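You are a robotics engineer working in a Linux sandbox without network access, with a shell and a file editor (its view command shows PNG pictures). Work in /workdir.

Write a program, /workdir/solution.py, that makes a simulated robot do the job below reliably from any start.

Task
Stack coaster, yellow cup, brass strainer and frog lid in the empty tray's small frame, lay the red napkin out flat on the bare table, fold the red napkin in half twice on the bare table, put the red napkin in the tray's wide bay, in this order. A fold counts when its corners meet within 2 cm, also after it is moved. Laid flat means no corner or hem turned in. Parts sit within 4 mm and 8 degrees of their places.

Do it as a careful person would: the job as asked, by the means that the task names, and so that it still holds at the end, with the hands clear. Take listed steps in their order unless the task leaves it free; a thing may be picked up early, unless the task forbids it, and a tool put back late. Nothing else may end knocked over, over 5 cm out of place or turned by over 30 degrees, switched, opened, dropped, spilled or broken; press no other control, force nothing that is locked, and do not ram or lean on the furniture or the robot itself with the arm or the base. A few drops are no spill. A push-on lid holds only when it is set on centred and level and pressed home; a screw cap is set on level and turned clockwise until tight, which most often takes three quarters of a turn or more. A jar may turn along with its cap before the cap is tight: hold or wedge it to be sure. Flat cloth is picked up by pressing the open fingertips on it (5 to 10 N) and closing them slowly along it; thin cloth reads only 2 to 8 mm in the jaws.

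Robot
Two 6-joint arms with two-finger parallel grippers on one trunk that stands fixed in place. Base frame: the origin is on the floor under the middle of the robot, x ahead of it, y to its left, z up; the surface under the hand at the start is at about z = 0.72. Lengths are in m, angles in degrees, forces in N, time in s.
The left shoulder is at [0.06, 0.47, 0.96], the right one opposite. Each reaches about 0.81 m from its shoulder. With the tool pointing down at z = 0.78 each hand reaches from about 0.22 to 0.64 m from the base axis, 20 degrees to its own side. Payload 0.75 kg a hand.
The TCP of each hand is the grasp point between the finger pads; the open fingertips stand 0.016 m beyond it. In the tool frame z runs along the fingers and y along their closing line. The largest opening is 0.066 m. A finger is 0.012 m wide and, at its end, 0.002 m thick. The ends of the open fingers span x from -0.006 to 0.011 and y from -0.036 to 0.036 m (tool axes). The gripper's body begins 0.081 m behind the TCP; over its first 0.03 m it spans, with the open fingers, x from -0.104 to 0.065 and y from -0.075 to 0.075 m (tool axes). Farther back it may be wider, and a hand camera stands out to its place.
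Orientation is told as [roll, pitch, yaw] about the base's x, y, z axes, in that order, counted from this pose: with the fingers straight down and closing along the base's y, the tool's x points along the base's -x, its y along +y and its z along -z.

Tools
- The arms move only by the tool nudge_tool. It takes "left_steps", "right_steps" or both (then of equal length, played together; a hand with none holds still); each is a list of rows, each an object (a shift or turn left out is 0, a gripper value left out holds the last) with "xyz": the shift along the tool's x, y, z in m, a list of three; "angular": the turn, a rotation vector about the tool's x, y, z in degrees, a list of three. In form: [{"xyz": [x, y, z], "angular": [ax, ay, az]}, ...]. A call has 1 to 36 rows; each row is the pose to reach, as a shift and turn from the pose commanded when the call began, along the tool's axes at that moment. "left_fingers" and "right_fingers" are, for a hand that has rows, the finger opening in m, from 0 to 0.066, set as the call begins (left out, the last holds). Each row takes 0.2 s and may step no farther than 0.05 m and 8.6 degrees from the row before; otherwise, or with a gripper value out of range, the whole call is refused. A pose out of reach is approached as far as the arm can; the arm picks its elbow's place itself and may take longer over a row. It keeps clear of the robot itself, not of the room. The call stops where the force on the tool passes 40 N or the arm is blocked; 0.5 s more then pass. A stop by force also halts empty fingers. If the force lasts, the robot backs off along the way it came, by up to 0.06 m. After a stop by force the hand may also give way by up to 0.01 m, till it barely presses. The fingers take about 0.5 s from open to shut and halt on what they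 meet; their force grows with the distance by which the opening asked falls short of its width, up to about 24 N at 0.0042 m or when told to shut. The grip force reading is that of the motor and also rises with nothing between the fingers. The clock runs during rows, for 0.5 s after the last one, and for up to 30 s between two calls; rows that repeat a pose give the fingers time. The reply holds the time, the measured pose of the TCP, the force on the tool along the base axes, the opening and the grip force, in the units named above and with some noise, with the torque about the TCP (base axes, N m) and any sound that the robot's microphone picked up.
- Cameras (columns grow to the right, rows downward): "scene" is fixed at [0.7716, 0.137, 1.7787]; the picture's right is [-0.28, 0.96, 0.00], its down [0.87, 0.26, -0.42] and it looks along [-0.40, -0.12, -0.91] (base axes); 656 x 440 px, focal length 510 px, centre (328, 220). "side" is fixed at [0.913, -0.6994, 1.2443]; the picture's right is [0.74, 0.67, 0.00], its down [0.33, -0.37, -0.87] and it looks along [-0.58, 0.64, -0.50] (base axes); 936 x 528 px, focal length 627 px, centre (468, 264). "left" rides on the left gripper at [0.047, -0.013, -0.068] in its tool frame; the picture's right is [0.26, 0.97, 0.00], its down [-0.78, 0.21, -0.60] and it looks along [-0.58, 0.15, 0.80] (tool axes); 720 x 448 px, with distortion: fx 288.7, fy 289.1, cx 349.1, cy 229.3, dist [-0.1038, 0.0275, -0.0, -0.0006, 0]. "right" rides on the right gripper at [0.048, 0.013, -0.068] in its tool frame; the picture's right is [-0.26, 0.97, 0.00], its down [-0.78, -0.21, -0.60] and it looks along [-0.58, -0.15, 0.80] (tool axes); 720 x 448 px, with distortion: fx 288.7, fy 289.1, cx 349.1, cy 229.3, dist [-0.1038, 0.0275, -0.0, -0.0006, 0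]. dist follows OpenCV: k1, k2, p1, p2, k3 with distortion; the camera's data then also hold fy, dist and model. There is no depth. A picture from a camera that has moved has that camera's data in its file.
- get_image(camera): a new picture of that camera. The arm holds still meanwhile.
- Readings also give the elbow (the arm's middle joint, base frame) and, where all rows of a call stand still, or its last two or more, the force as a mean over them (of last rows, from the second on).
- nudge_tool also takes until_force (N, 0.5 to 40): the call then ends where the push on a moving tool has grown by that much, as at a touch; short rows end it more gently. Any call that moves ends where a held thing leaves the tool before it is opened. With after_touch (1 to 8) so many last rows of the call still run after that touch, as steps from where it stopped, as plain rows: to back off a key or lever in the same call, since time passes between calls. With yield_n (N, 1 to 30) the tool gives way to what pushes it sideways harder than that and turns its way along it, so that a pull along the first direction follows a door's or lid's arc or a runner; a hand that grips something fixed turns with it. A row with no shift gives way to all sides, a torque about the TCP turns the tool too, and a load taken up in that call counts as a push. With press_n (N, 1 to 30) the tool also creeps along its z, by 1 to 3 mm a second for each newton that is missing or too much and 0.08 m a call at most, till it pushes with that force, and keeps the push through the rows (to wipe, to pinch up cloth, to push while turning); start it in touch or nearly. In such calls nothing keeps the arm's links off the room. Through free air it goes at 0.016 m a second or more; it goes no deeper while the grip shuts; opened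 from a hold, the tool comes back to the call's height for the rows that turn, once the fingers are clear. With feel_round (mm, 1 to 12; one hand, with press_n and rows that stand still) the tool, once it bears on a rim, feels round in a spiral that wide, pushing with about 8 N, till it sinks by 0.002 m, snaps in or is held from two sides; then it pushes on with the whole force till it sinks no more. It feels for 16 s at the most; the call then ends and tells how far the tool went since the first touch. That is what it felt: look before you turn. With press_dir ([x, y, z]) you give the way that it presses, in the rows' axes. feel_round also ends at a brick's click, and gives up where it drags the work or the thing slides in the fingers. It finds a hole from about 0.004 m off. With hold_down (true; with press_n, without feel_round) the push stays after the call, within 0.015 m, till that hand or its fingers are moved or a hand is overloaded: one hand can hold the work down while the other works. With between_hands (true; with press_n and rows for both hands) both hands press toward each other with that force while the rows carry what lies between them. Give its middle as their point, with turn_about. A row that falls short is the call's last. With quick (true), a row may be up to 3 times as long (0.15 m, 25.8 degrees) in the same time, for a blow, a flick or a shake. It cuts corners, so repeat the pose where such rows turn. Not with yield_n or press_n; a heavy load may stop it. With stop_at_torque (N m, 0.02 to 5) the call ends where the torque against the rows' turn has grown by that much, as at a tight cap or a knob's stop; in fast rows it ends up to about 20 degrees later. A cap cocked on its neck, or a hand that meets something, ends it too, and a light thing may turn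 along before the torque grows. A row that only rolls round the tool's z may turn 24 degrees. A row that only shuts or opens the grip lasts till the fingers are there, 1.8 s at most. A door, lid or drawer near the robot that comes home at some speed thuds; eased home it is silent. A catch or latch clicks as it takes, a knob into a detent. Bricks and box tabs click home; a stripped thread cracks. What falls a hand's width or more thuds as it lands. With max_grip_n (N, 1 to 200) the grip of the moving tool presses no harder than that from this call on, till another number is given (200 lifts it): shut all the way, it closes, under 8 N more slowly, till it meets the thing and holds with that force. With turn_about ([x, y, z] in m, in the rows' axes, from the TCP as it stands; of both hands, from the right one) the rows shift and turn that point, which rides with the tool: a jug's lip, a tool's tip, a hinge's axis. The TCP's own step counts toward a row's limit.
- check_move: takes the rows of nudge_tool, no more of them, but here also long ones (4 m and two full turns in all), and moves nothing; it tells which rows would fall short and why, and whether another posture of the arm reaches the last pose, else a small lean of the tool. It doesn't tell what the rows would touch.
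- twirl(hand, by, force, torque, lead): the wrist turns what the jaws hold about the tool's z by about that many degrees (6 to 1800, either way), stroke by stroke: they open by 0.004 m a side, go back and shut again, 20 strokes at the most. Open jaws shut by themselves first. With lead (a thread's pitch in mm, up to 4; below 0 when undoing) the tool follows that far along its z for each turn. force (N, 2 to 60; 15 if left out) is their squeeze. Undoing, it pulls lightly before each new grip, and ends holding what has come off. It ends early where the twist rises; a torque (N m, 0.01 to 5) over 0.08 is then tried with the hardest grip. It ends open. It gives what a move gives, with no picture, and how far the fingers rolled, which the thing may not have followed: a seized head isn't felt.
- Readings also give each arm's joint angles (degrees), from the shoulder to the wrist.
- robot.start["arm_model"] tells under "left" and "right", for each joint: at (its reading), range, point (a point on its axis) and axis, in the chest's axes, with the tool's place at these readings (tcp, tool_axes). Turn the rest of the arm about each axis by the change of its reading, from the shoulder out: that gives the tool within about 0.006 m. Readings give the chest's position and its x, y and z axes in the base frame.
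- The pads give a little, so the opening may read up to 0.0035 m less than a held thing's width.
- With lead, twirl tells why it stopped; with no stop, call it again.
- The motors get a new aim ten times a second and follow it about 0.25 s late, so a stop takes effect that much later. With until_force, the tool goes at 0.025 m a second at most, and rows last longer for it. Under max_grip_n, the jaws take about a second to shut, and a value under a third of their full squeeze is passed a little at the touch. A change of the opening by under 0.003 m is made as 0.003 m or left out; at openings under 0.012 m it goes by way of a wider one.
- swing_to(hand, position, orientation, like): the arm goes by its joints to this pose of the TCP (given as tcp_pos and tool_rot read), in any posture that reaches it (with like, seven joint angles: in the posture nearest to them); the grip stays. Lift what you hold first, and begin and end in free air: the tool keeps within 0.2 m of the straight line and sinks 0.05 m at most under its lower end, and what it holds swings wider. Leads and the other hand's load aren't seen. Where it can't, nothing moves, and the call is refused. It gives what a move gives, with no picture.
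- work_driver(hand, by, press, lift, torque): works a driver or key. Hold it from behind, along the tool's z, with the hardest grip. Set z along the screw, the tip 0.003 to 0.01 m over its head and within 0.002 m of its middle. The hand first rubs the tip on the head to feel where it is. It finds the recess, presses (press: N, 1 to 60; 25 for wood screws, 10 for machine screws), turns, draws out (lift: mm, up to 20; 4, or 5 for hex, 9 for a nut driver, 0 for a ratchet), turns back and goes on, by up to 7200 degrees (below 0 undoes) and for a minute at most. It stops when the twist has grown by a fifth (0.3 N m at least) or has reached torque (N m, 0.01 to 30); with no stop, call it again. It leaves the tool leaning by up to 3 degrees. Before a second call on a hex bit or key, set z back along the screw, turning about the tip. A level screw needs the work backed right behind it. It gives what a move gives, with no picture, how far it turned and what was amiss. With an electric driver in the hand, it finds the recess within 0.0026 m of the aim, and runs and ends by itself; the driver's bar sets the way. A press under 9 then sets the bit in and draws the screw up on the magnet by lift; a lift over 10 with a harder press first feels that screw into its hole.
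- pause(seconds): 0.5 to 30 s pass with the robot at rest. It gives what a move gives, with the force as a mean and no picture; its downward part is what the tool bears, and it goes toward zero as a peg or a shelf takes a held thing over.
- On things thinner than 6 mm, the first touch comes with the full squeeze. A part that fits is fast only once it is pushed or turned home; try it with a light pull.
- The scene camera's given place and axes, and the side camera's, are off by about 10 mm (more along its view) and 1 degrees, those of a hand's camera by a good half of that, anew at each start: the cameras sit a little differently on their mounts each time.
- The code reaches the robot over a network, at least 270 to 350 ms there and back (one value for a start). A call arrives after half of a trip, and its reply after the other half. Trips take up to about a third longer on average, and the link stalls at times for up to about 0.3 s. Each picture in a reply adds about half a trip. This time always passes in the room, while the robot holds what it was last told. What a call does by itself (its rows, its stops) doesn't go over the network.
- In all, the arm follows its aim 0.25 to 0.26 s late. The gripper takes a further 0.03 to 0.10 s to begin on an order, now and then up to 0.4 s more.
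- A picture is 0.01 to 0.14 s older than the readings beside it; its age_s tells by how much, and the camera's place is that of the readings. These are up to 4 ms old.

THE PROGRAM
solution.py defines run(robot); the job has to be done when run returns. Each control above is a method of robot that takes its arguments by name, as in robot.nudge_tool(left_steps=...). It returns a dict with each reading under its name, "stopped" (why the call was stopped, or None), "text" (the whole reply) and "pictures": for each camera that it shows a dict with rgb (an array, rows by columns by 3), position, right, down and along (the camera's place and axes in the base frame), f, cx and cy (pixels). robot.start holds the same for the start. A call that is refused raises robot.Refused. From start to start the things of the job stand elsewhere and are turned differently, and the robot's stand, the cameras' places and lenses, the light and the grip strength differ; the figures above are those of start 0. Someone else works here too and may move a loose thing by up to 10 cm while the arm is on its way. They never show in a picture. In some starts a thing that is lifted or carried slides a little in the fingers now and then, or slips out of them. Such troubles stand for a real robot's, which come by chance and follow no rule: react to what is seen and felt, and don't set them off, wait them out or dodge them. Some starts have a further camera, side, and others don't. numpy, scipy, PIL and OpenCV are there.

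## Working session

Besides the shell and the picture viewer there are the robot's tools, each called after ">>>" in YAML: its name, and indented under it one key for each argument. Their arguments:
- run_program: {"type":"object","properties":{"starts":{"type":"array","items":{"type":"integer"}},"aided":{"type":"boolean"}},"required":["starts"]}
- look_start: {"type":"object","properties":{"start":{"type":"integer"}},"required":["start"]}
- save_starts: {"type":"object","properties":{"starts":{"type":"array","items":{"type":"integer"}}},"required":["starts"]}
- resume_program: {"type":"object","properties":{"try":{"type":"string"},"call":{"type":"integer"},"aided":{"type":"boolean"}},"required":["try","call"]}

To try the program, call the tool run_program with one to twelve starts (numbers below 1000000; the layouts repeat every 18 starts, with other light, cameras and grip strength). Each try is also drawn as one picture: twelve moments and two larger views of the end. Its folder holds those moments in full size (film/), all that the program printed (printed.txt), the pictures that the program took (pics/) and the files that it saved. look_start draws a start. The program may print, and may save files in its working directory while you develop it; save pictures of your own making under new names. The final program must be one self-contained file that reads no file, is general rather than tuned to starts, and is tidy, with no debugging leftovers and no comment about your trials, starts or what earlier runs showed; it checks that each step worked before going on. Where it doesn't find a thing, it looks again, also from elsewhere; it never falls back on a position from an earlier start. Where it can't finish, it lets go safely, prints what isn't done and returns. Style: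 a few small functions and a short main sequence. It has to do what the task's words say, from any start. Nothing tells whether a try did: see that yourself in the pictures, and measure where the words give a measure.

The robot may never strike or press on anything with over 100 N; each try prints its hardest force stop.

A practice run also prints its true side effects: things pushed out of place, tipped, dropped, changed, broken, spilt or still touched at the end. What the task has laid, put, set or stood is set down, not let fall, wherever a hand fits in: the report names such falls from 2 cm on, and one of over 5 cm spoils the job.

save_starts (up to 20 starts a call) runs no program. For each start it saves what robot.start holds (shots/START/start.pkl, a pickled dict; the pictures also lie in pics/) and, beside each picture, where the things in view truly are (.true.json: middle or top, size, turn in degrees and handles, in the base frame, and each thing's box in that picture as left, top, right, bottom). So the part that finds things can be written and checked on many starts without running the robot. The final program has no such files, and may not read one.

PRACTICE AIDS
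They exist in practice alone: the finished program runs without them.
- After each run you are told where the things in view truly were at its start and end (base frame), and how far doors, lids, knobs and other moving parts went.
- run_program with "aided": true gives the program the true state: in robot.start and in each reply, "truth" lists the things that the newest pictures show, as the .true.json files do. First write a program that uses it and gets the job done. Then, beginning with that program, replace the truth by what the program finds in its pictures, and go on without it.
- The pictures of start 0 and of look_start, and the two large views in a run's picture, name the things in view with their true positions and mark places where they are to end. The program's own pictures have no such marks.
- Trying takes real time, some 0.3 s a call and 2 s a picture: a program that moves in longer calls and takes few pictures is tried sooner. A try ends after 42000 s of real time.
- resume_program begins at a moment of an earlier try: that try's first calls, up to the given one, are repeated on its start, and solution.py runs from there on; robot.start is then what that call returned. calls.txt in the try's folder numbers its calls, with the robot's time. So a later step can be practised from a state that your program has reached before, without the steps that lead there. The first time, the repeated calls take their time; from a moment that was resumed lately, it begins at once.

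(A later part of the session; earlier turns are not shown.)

```bash
cd /workdir && cat tmp/u3.py tmp/dry3.py tmp/dry.py tmp/ev.py
```

```text
from dry import *
def stations(vM,dv): return [(-.025,vM-dv,.03),(-.008,vM-dv,.014),(.024,vM-dv,.004),(.025,.05,.003),(.025,.02,.003)]
for n,side,cy,cx,yaw in ((9,-1,-.05,.45,-102),(9,-1,-.04,.44,-97),(9,-1,-.03,.45,-102),(9,-1,-.04,.48,-102),(9,-1,-.05,.45,-90)):
    r=Dry(n)
    for p in PARTS: p.put(seat(p)); mark(r.room,p)
    lifter,taker=r.arms[::side]; end=End([cx,cy],yaw,side); out=[]; nb=len(Room.RADII); names=['span','near','bend','roll','wedge']+['table']*(nb-6)+[f'{b}{j}' for b in r.room.boxes for j in range(nb)]+[f'arms{j}' for j in range(nb)]
    h,ll=.05,20
    vM=.108-h*h/.22; A=tilted(hand_pose(end.at(.025 if side>0 else .04,vM,h+.004),end.yaw+180,ll),end.yaw-90*side,35)
    for dv in (.008,):
        O=list(product((57,53,49,45,41,37),range(-45,46,5),(0,15,30,45)))
        B=np.array([[standing(end.corner_hand(end.corner,t,l,ro*k),OPEN,end.at(*s)) for s,k in zip(stations(vM,dv),(1,1,1,.5,0))] for t,l,ro in O]).reshape(-1,4,4)
        S=r.room.strain({lifter:np.repeat(A[None],len(B),0),taker:B},{lifter:0,taker:OPEN},[taker]).reshape(len(O),5,-1)
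        for i in np.argsort(S.max((1,2)),kind='stable')[:3]: print(n,cy,cx,dv,O[i],[(names[s.argmax()],round(s.max()*1000)) for s in S[i]])
import sys,os; sys.path.insert(0,'tmp')
import lib
from dry import *
class FO:
    def __init__(s,*a): pass
    def squared(s,p,w): return at_height(p,0)
def show(P):
    z=P[:3,2]; return f'hd{heading(P[:3,1])-90:.0f} t{np.degrees(np.arccos(min(1,-z[2]))):.0f}>{heading(z):.0f}'
CUR={}; OUT=[]
def dbg(n,*a):
    if n in('pinched','slide','far','carry'): OUT.append((a[0] if n=='carry' else n)[:3]+' '+CUR['r'].stat()+(str([show(x.pose) for x in CUR['r'].arms]) if os.environ.get('S') else ' '+show(a[1].pose) if n=='pinched' or n=='slide' and not OUT[-1].startswith('sli') else ''))
lib.Outline=FO; lib.DBG=dbg
def rect(x0,x1,y0,y1): return np.array([[x0,y1,TABLE],[x0,y0,TABLE],[x1,y0,TABLE],[x1,y1,TABLE]])
lib.P.update(eval(os.environ.get('P','{}')))
for n in map(int,sys.argv[1:] or range(18)):
    r=CUR['r']=Dry(n); OUT.clear()
    for p in PARTS: p.put(seat(p)); mark(r.room,p)
    try:
        park(r); r.reset(); e=min(draw_ends(r.room),key=lambda t:t[0])[1]; c=rect(e[0],e[0]+.138,e[1]-.138,e[1]+.138); OUT.append(str(e[:2]))
        end=take_end(r,c,1,.025,.008); turn_over(r,end,c[3]); OUT.append('off '+r.stat()); y=r.right.tip[1]-.012; park(r); OUT.append('\n    y%.3f'%y); r.reset()
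        class O:
            corners=lambda:rect(e[0],e[0]+.138,y-.138,y); fills=lambda *a:True
        lib.overview=lambda *a:O; stow(r); OUT.append('off '+r.stat())
    except Trouble as e: OUT.append(str(e)+r.stat())
    print(n,' | '.join(o if os.environ.get('S') else __import__('re').sub(r' \d+/-?\d+/\d+','',o) for o in OUT))
import sys,os; sys.path.insert(0,'tmp')
from lib import *
class Dry(Rig):
    def __init__(s,n):
        Rig.__init__(s,Fake(startof(n))); T=truth(n); s.reset()
        for k,th in NAMES.items():
            th.put(level([*T[k]['centre'][:2],TABLE],wrap(T[k]['yaw']+90,90 if th is DISH else 180)))
        mark(s.room,TRAY,DISH); s.room.edge=TRAY.place[0]-.128; s.room.put('crate',at_height(TRAY.place+[.344,.231,0],.155),[.203,.203,.158])
    def reset(s): s.j4=s.j6=s.miss=s.worst=0; s.j5=99
    def stat(s):
        r=f"{s.j4:.0f}/{s.j5:.0f}/{s.j6:.0f}"+(f" MISS{s.miss*1000:.0f}" if s.miss>.002 else '')+(f" S{s.worst*1000:.0f}" if s.worst>.003 else ''); s.reset(); return r
    def ease(s,*a,**k):
        e,w=Rig.ease(s,*a,**k)
        if not any(a[1]): return e,w
        s.worst=max(s.worst,w)
        if w>.003 and not k.get('alone') and os.environ.get('V'):
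            for i,g in enumerate(e):
                G={**now(s.arms),**g}; P={x:p[None] for x,p in G.items()}; W={x:x.width for x in G}; t=s.room.strain(P,W)[0]
                if t.max()>.003:
                    nb=len(Room.RADII); names=['span','near','bend','roll','wedge']+['table']*(nb-6)+[f'{b}{j}' for b in s.room.boxes for j in range(nb)]
                    names=[x.side[0]+':'+n for x in G for n in names]+[f'arms{j}' for j in range(nb)]
                    print('   ',i,len(e),[(names[j],round(t[j]*1000)) for j in np.argsort(-t)[:3]],[(p[:3,3].round(3).tolist(),round(heading(p[:3,1])-90),round(np.degrees(np.arccos(-p[2,2]))),round(heading(p[:3,2]))) for p in G.values()])
        return e,w
    def move(s,*st,speed=.14,grip=None,**k):
        for g in fill([now(st[0]),*st],.02,4):
            for a,p in g.items():
                a.joints,m=a.solve(p,a.joints); d=np.degrees(a.joints); s.miss=max(s.miss,m); s.j4=max(s.j4,abs(d[3])); s.j5=min(s.j5,d[4]); s.j6=max(s.j6,abs(d[5]))
                if grip is not None: a.width=max(grip,.003)
        return True
    def stay(s,arms,rows=1,grip=None,**k):
        for a in arms:
            if grip is not None: a.width=.053 if k.get('max_grip_n')==22 else max(grip,.003)
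    def look(s,arm=None): return None
def still_there(*a): return True
def in_hand(*a): pass
if __name__=='__main__':
  import lib; lib.still_there=still_there; lib.in_hand=in_hand
  for n in map(int,sys.argv[1:] or range(18)):
    r=Dry(n); o=[]
    try:
        park(r); tour(r); o.append('tour '+r.stat()); mark(r.room,*PARTS)
        for p in PARTS:
            del r.room.boxes[p.name]; c,*plan=plan_grip(r,p,p.pose,seat(p))
            if c>=NO_WAY: o.append(p.name[:3]+' NOWAY'); p.put(seat(p))
            else: shift(r,p,seat(p),*plan); o.append(f"{p.name[:3]} {plan[0].side[0]}{plan[1]},{plan[2]:.0f},{plan[3]:.0f} "+r.stat())
            mark(r.room,p)
        park(r); r.reset()
        class O: middle=DISH.place
        lib.overview=lambda *a:O; draw_out(r,lay_site(r.room)); o.append('draw '+r.stat()+str(r.right.tip[:2].round(2)))
    except Trouble as e: o.append(str(e)+r.stat())
    print(n,' | '.join(o))
import sys,glob,re
from PIL import Image,ImageDraw
import numpy as np
# ev.py RUN 'starts' 'event' 'which occurrences' camera offset cols box gamma: the picture of a camera next to log events
run,starts,ev,which,cam=sys.argv[1:6]; off=int(sys.argv[6]); cols=int(sys.argv[7]); box=eval(sys.argv[8]) if len(sys.argv)>8 else None; g=float(sys.argv[9]) if len(sys.argv)>9 else .75
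ims=[]
for s in starts.split():
    d=f'runs/{run}_start{s}'; L=open(d+'/dev.txt').read().split('\n'); F=sorted([f for f in glob.glob(d+'/pics/*.png') if '/000_' not in f],key=lambda f:int(f.split('/')[-1].split('_')[0]))
    pl=[i for i,l in enumerate(L) if re.match(r'#\d+ pic',l)]; F=F[-len(pl):]; C=[(i,f) for i,f in zip(pl,F) if re.search(cam,f.split('/')[-1])]
    E=[i for i,l in enumerate(L) if re.match(r'RES +'+ev,l)]
    for w in map(int,which.split()):
        if w>=len(E) or -w>len(E): ims.append(None); continue
        k=sum(i<E[w] for i,_ in C)-1+off; ims.append((s,C[k][1]) if 0<=k<len(C) else None)
f0=[x for x in ims if x][0][1]; b=box or (0,0,*Image.open(f0).size); w=1500//cols; h=w*(b[3]-b[1])//(b[2]-b[0]); W=Image.new('RGB',(w*cols,h*((len(ims)+cols-1)//cols)))
for i,x in enumerate(ims):
    if not x: continue
    m=Image.fromarray(((np.asarray(Image.open(x[1]).convert('RGB').crop(box).resize((w,h),Image.LANCZOS))/255.)**g*255).astype('uint8')); ImageDraw.Draw(m).text((3,3),x[0]+':'+x[1].split('/')[-1][:-4],fill=(0,255,0)); W.paste(m,(i%cols*w,i//cols*h))
W.save('tmp/v.png')
```

```bash
cd /workdir && for s in 81 83 84 89; do echo "== $s"; grep ^RES runs/203_start$s/dev.txt | sed -n '/state stacked/,$p' | cut -c5-230 | head -42; done
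```

```text
== 81
state stacked 260
 overview 0.0199 [153, 159] -10 0.82 [128, 145, 137, 134] (0.32, 0.766)
 overview 0.0195 [151, 157] -10 0.83 [129, 142, 140, 127] (0.32, 0.766)
heap [[94, 156, 4], [18, 12, 1], [167, -98, 1], [160, 114, 1]] (0.4, 0.757)
 overview 0.0281 [183, 205] -29 0.75 [117, 161, 180, 192] (0.4, 0.757)
 close [('r', 2, [-4, -3, 2], 101)]
 sweep True [('r', 0.0019, 'hd-256 t10>104', [1, 2, -2], [[16, -4, -9]])]
 overview 0.0458 [241, 263] -37 0.72 [174, 264, 201, 215] (0.63, 0.754)
 close [('r', 1, [-2, 0, 2], 33)]
 sweep True [('r', 0.0015, 'hd30 t10>30', [0, 0, -2], [[14, 0, -4]])]
 close [('l', 0, [-1, -3, -2], -88)]
 sweep True [('l', 0.0019, 'hd-72 t5>-72', [1, -7, 0], [[3, 1, -20]])]
 overview 0.0459 [231, 263] -36 0.75 [173, 255, 214, 212] (0.64, 0.753)
 close [('r', 1, [-1, 0, 0], 21)]
 sweep True [('r', 0.0019, 'hd16 t10>16', [2, 3, -2], [[2, 0, -1]])]
 close [('l', 0, [1, -4, -13], -85)]
 sweep True [('l', 0.0022, 'hd-72 t5>-72', [-2, -9, 0], [[8, 1, -20]])]
 spread (array([243., 247., 272., 224.]), array([364., 333.])) (0.85, 0.752)
 trails False
 spread (array([243., 246., 278., 247.]), array([366., 350.])) (0.87, 0.751)
 trails True
 overview 0.0663 [265, 273] 1 0.91 [252, 240, 246, 272] (0.91, 0.738)
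 close [('r', 2, [-3, -1, -3], 133)]
 sweep True [('r', 0.0019, 'hd-225 t10>135', [0, 0, -3], [[17, -3, -14]])]
lay_out Trouble the napkin does not lie flat
Trouble the napkin does not lie flat
== 83
state stacked 136
 overview 0.0208 [155, 164] -22 0.82 [132, 147, 146, 135] (0.31, 0.766)
 overview 0.0202 [153, 159] -25 0.83 [128, 145, 143, 135] (0.31, 0.766)
heap [[91, -14, 8], [89, -155, 1], [196, -198, 1], [235, 7, 10]] (0.39, 0.755)
 overview 0.0275 [153, 221] -16 0.82 [115, 197, 149, 196] (0.39, 0.755)
 close [('r', 1, [-31, 12, 2], 18)]
 sweep True [('r', 0.0022, 'hd23 t10>23', [1, -1, -2], [[-9, -1, 2]])]
 overview 0.0247 [154, 224] -10 0.72 [129, 212, 135, 139] (0.35, 0.756)
 close [('r', 1, [-19, -6, 3], 35)]
 sweep True [('r', 0.0022, 'hd45 t10>45', [0, 0, -2], [[-4, 7, 0]])]
 overview 0.0256 [173, 231] 3 0.64 [153, 218, 54, 232] (0.37, 0.764)
 close [('r', 1, [-18, -39, 2], 51)]
 sweep True [('r', 0.0016, 'hd61 t10>61', [6, -4, -2], [[-26, 14, 4]])]
 close None
 overview 0.023 [168, 236] 22 0.58 [146, 227, 10, 260] (0.34, 0.77)
 close [('r', 1, [22, -59, 2], 80)]
lay_out Trouble the napkin does not lie flat
Trouble the napkin does not lie flat
== 84
state stacked 193
 overview 0.0205 [155, 159] 20 0.83 [131, 145, 147, 134] (0.32, 0.766)
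 overview 0.0199 [154, 157] 20 0.83 [129, 141, 146, 133] (0.32, 0.766)
heap [[55, -95, 4], [49, -244, 1], [227, -192, 1], [141, -34, 1]] (0.41, 0.764)
 overview 0.0289 [184, 196] 15 0.8 [144, 160, 182, 172] (0.41, 0.764)
 close [('r', 1, [-3, 1, 2], 63)]
 sweep True [('r', 0.0017, 'hd55 t10>55', [3, 1, -2], [[15, -3, -6]])]
 overview 0.0369 [214, 242] 36 0.71 [132, 231, 212, 196] (0.53, 0.762)
 close [('r', 1, [-4, 2, -1], 85)]
 sweep True [('r', 0.0015, 'hd81 t10>81', [-2, 2, -2], [[16, -4, -16]])]
 overview 0.0336 [199, 280] -41 0.6 [174, 109, 258, 219] (0.48, 0.768)
 close [('r', 1, [-7, 0, 2], 100)]
 sweep True [('r', 0.0021, 'hd-257 t10>103', [1, 0, -2], [[19, -5, -4]])]
 overview 0.0348 [184, 295] -8 0.64 [155, 212, 143, 249] (0.5, 0.759)
 close [('r', 1, [-7, 1, 2], 103)]
 sweep True [('r', 0.0015, 'hd-247 t10>113', [2, -1, -3], [[12, -6, -3]])]
lay_out Trouble the napkin does not lie flat
Trouble the napkin does not lie flat
== 89
state stacked 132
 overview 0.0202 [157, 158] -13 0.81 [130, 142, 153, 130] (0.31, 0.766)
 overview 0.0197 [154, 156] -13 0.82 [127, 140, 149, 131] (0.31, 0.766)
heap [[99, 65, 2], [23, -25, 1], [128, -183, 1], [160, 21, 0]] (0.38, 0.763)
 overview 0.0261 [182, 198] -42 0.72 [156, 116, 186, 144] (0.38, 0.763)
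 close [('r', 2, [-3, -2, 2], 90)]
 sweep True [('r', 0.002, 'hd-268 t10>92', [-2, 4, -3], [[16, -1, -13]])]
 overview 0.0351 [198, 255] 42 0.7 [181, 253, 93, 226] (0.51, 0.762)
 close [('r', 2, [-4, -3, 2], 98)]
 sweep True [('r', 0.0035, 'hd-259 t20>-79', [-2, 2, -5], [[15, -4, 0]])]
 close [('l', 1, [-3, 0, 2], -10)]
 sweep True [('l', 0.0018, 'hd-21 t25>-21', [1, -4, 0], [[16, -6, -5]])]
 spread (array([268., 258., 221., 238.]), array([367., 326.])) (0.79, 0.754)
 trails False
 spread (array([269., 257., 244., 273.]), array([371., 366.])) (0.85, 0.753)
 trails False
 spread (array([269., 259., 245., 273.]), array([372., 368.])) (0.85, 0.752)
 trails False
 overview 0.0646 [261, 275] 0 0.9 [259, 245, 241, 268] (0.89, 0.746)
 close [('r', 3, [-3, -3, 2], 141)]
 sweep True [('r', 0.0015, 'hd-218 t0>0', [3, -1, -4], [[3, -6, -18]])]
 overview 0.0692 [278, 279] -45 0.89 [269, 266, 251, 270] (0.94, 0.751)
laid [1, 2, 3, 0] [274, 276, 259, 266] [371, 388] [3, 1, 27, 5] (0.94, 0.751)
state laid 220
 overview 0.0692 [278, 279] -45 0.89 [269, 266, 251, 270] (0.94, 0.751)
 STRAIN 14.6 ['hd-122 t62>-65', 'hd45 t0>179']
fold_once Trouble no clear way for the arms
Trouble no clear way for the arms
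```

```bash
cd /workdir && python3 tmp/ev.py 203 '81 83 84 89' overview '2 3 4 5' scene 0 4 '(130,60,470,340)' && cp tmp/v.png tmp/v1.png; python3 tmp/ev.py 203 '81 83 84 89' sweep '0 1 2 3' scene 1 4 '(130,60,470,340)'
```

```text
(no output)
```

View /workdir/tmp/v1.png

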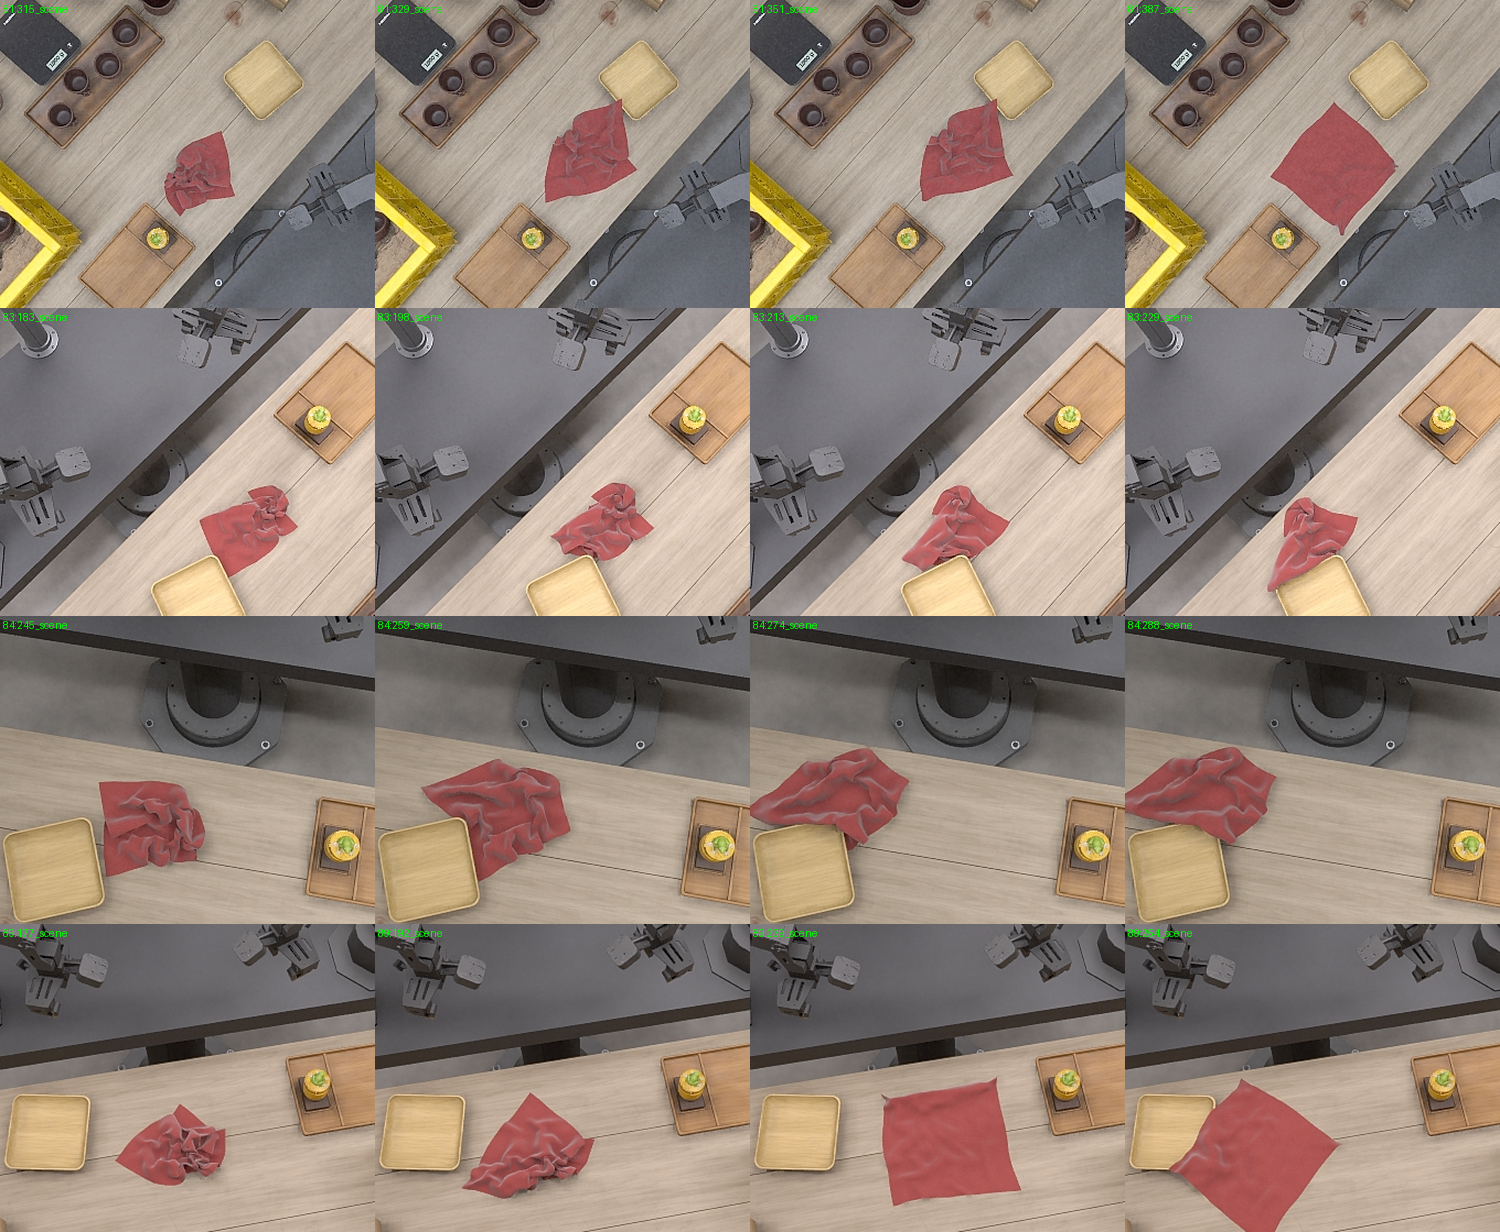

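View /workdir/tmp/v.png

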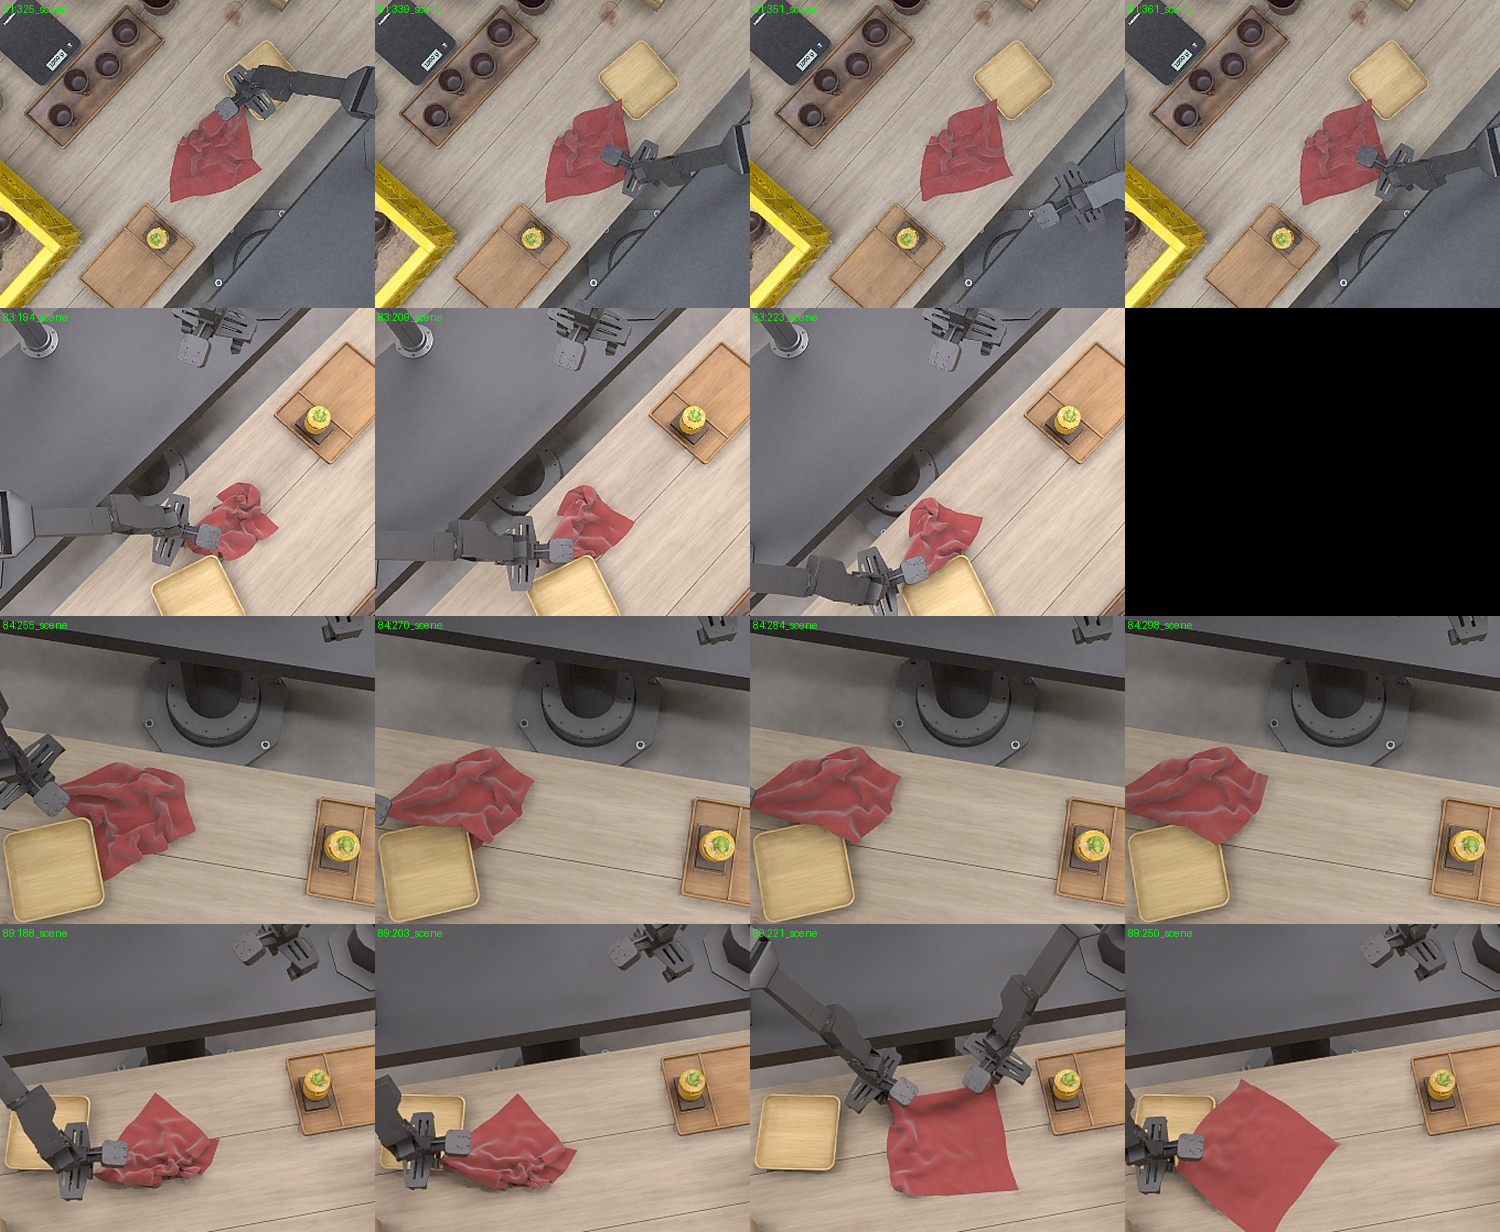

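```bash
cd /workdir && for d in runs/16[0-9]_start* runs/203_start*; do s=${d##*start}; h=$(grep -m1 "^RES heap" $d/dev.txt 2>/dev/null| cut -c10-80); [ -n "$h" ] && echo "${d#runs/} L$((s%18)) $h | $(grep ^RES $d/dev.txt | sed -n '/heap/,/RES laid/p' | grep -E 'close|trails|laid' | sed -E "s/RES +close \[\('(.)', (.).*/\1\2/; s/RES +trails (.).*/\1/; s/RES +close None/x/; s/RES laid.*\((0[.0-9]*|1.0),.*/\1/" | tr '\n' ' ')"; done
```

```text
160_start54 L0 [[106, 83, 3], [13, -55, 1], [148, -171, 1], [196, -28, 1]] (0.42, 0.75 | r2 l1 T 0.92 
160_start55 L1 [[94, 106, 3], [-2, -55, 1], [158, -155, 1], [202, -5, 24]] (0.44, 0.75 | r2 l1 T 0.93 
160_start56 L2 [[49, 98, 5], [0, -97, 1], [126, -166, 1], [171, 38, 1]] (0.41, 0.756) | r2 r2 
160_start57 L3 [[93, 80, 3], [16, -80, 1], [168, -180, 1], [207, -17, 4]] (0.41, 0.766 | r1 r1 l0 T 0.94 
160_start58 L4 [[100, 50, 3], [12, -73, 1], [136, -202, 1], [192, -2, 1]] (0.43, 0.758 | r2 r1 l0 T 0.92 
160_start59 L5 [[89, 98, 7], [1, -54, 1], [156, -166, 1], [204, -20, 16]] (0.43, 0.754 | r2 r1 l0 T 0.93 
160_start60 L6 [[82, 71, 2], [11, -41, 1], [143, -153, 1], [190, 50, 1]] (0.43, 0.751) | r2 r1 l0 0.97 
160_start61 L7 [[103, 14, 12], [52, -61, 1], [133, -164, 1], [167, 44, 0]] (0.32, 0.76 | r2 r1 l0 T 0.91 
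160_start62 L8 [[75, 24, 3], [18, -138, 1], [179, -212, 1], [231, -19, 19]] (0.46, 0.7 | r2 r1 l0 T 0.93 
160_start63 L9 [[90, 121, 4], [14, -21, 1], [187, -90, 1], [202, 56, 7]] (0.38, 0.772) | r2 l1 r1 l0 T 0.95 
160_start65 L11 [[92, 50, 4], [93, -134, 1], [174, -193, 1], [236, -18, 4]] (0.4, 0.755 | r1 l0 F F F r2 r3 
167_start66 L12 [[45, -73, 4], [23, -226, 1], [234, -185, 1], [178, -88, 1]] (0.46, 0.7 | 
167_start67 L13 [[102, 84, 6], [47, -117, 1], [164, -187, 1], [196, 8, 18]] (0.41, 0.76 | r1 l0 F F F r1 l0 F F F 0.92 
167_start68 L14 [[104, 120, 6], [35, -52, 1], [101, -164, 1], [198, -20, 3]] (0.4, 0.76 | r2 l0 F F F r2 l0 F F F r2 l0 F F F r2 l0 F F F r2 l0 F F F r2 l0 F F F 
167_start69 L15 [[119, 100, 4], [42, -107, 1], [143, -190, 1], [214, 15, 1]] (0.43, 0.7 | r1 l0 F F F r1 l0 F F F r1 l0 F T 0.93 
167_start70 L16 [[91, 119, 5], [24, -34, 1], [140, -134, 1], [216, 64, 4]] (0.42, 0.759 | r2 l1 r1 l0 T 0.93 
167_start71 L17 [[86, 48, 3], [9, -96, 1], [153, -207, 1], [201, -45, 6]] (0.41, 0.758) | r2 l1 F T 0.93 
167_start72 L0 [[106, 94, 4], [17, -51, 1], [118, -166, 1], [197, 25, 1]] (0.42, 0.76) | r2 l1 T r2 l1 F F F r2 l1 F F F r2 l1 F F F r2 l1 F F F r2 l1 F F F 
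167_start73 L1 [[71, 51, 3], [-5, -73, 1], [173, -169, 2], [210, -4, 30]] (0.44, 0.756 | r2 l1 F F F r2 l1 F F F 0.94 
167_start74 L2 [[56, 103, 4], [2, -88, 1], [171, -143, 1], [187, 61, 11]] (0.44, 0.76) | r2 l1 r1 l0 r2 l3 r3 
167_start75 L3 [[70, 46, 3], [4, -67, 1], [142, -187, 1], [152, 11, 1]] (0.43, 0.754) | r1 r2 r2 l3 F F F r1 l0 T 
167_start76 L4 [[88, 52, 6], [38, -129, 3], [129, -203, 1], [129, 19, 1]] (0.36, 0.758 | r1 l0 T 0.94 
167_start77 L5 [[80, 47, 4], [30, -94, 4], [154, -165, 1], [211, -23, 1]] (0.41, 0.754 | r2 l1 F T 0.93 
203_start79 L7 [[100, 7, 1], [33, -60, 1], [160, -190, 1], [225, -37, 32]] (0.38, 0.76 | r2 l1 F F F 0.92 
203_start80 L8 [[90, 44, 2], [23, -124, 1], [126, -214, 1], [180, 20, 1]] (0.37, 0.761 | r2 r1 l0 T 0.94 
203_start81 L9 [[94, 156, 4], [18, 12, 1], [167, -98, 1], [160, 114, 1]] (0.4, 0.757) | r2 r1 l0 r1 l0 F T r2 
203_start82 L10 [[85, 125, 1], [16, -11, 1], [167, -112, 1], [220, 32, 3]] (0.43, 0.753 | r2 l1 F F F 0.93 
203_start83 L11 [[91, -14, 8], [89, -155, 1], [196, -198, 1], [235, 7, 10]] (0.39, 0.75 | r1 r1 r1 x r1 
203_start84 L12 [[55, -95, 4], [49, -244, 1], [227, -192, 1], [141, -34, 1]] (0.41, 0.7 | r1 r1 r1 r1 
203_start86 L14 [[102, 94, 3], [-24, 0, 1], [157, -188, 1], [187, -20, 3]] (0.51, 0.752 | r2 l1 T 0.95 
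203_start88 L16 [[91, 92, 4], [22, -75, 1], [184, -154, 1], [204, -6, 4]] (0.43, 0.755) | r2 r1 l0 T 0.93 
203_start89 L17 [[99, 65, 2], [23, -25, 1], [128, -183, 1], [160, 21, 0]] (0.38, 0.763) | r2 r2 l1 F F F r3 0.94 
```

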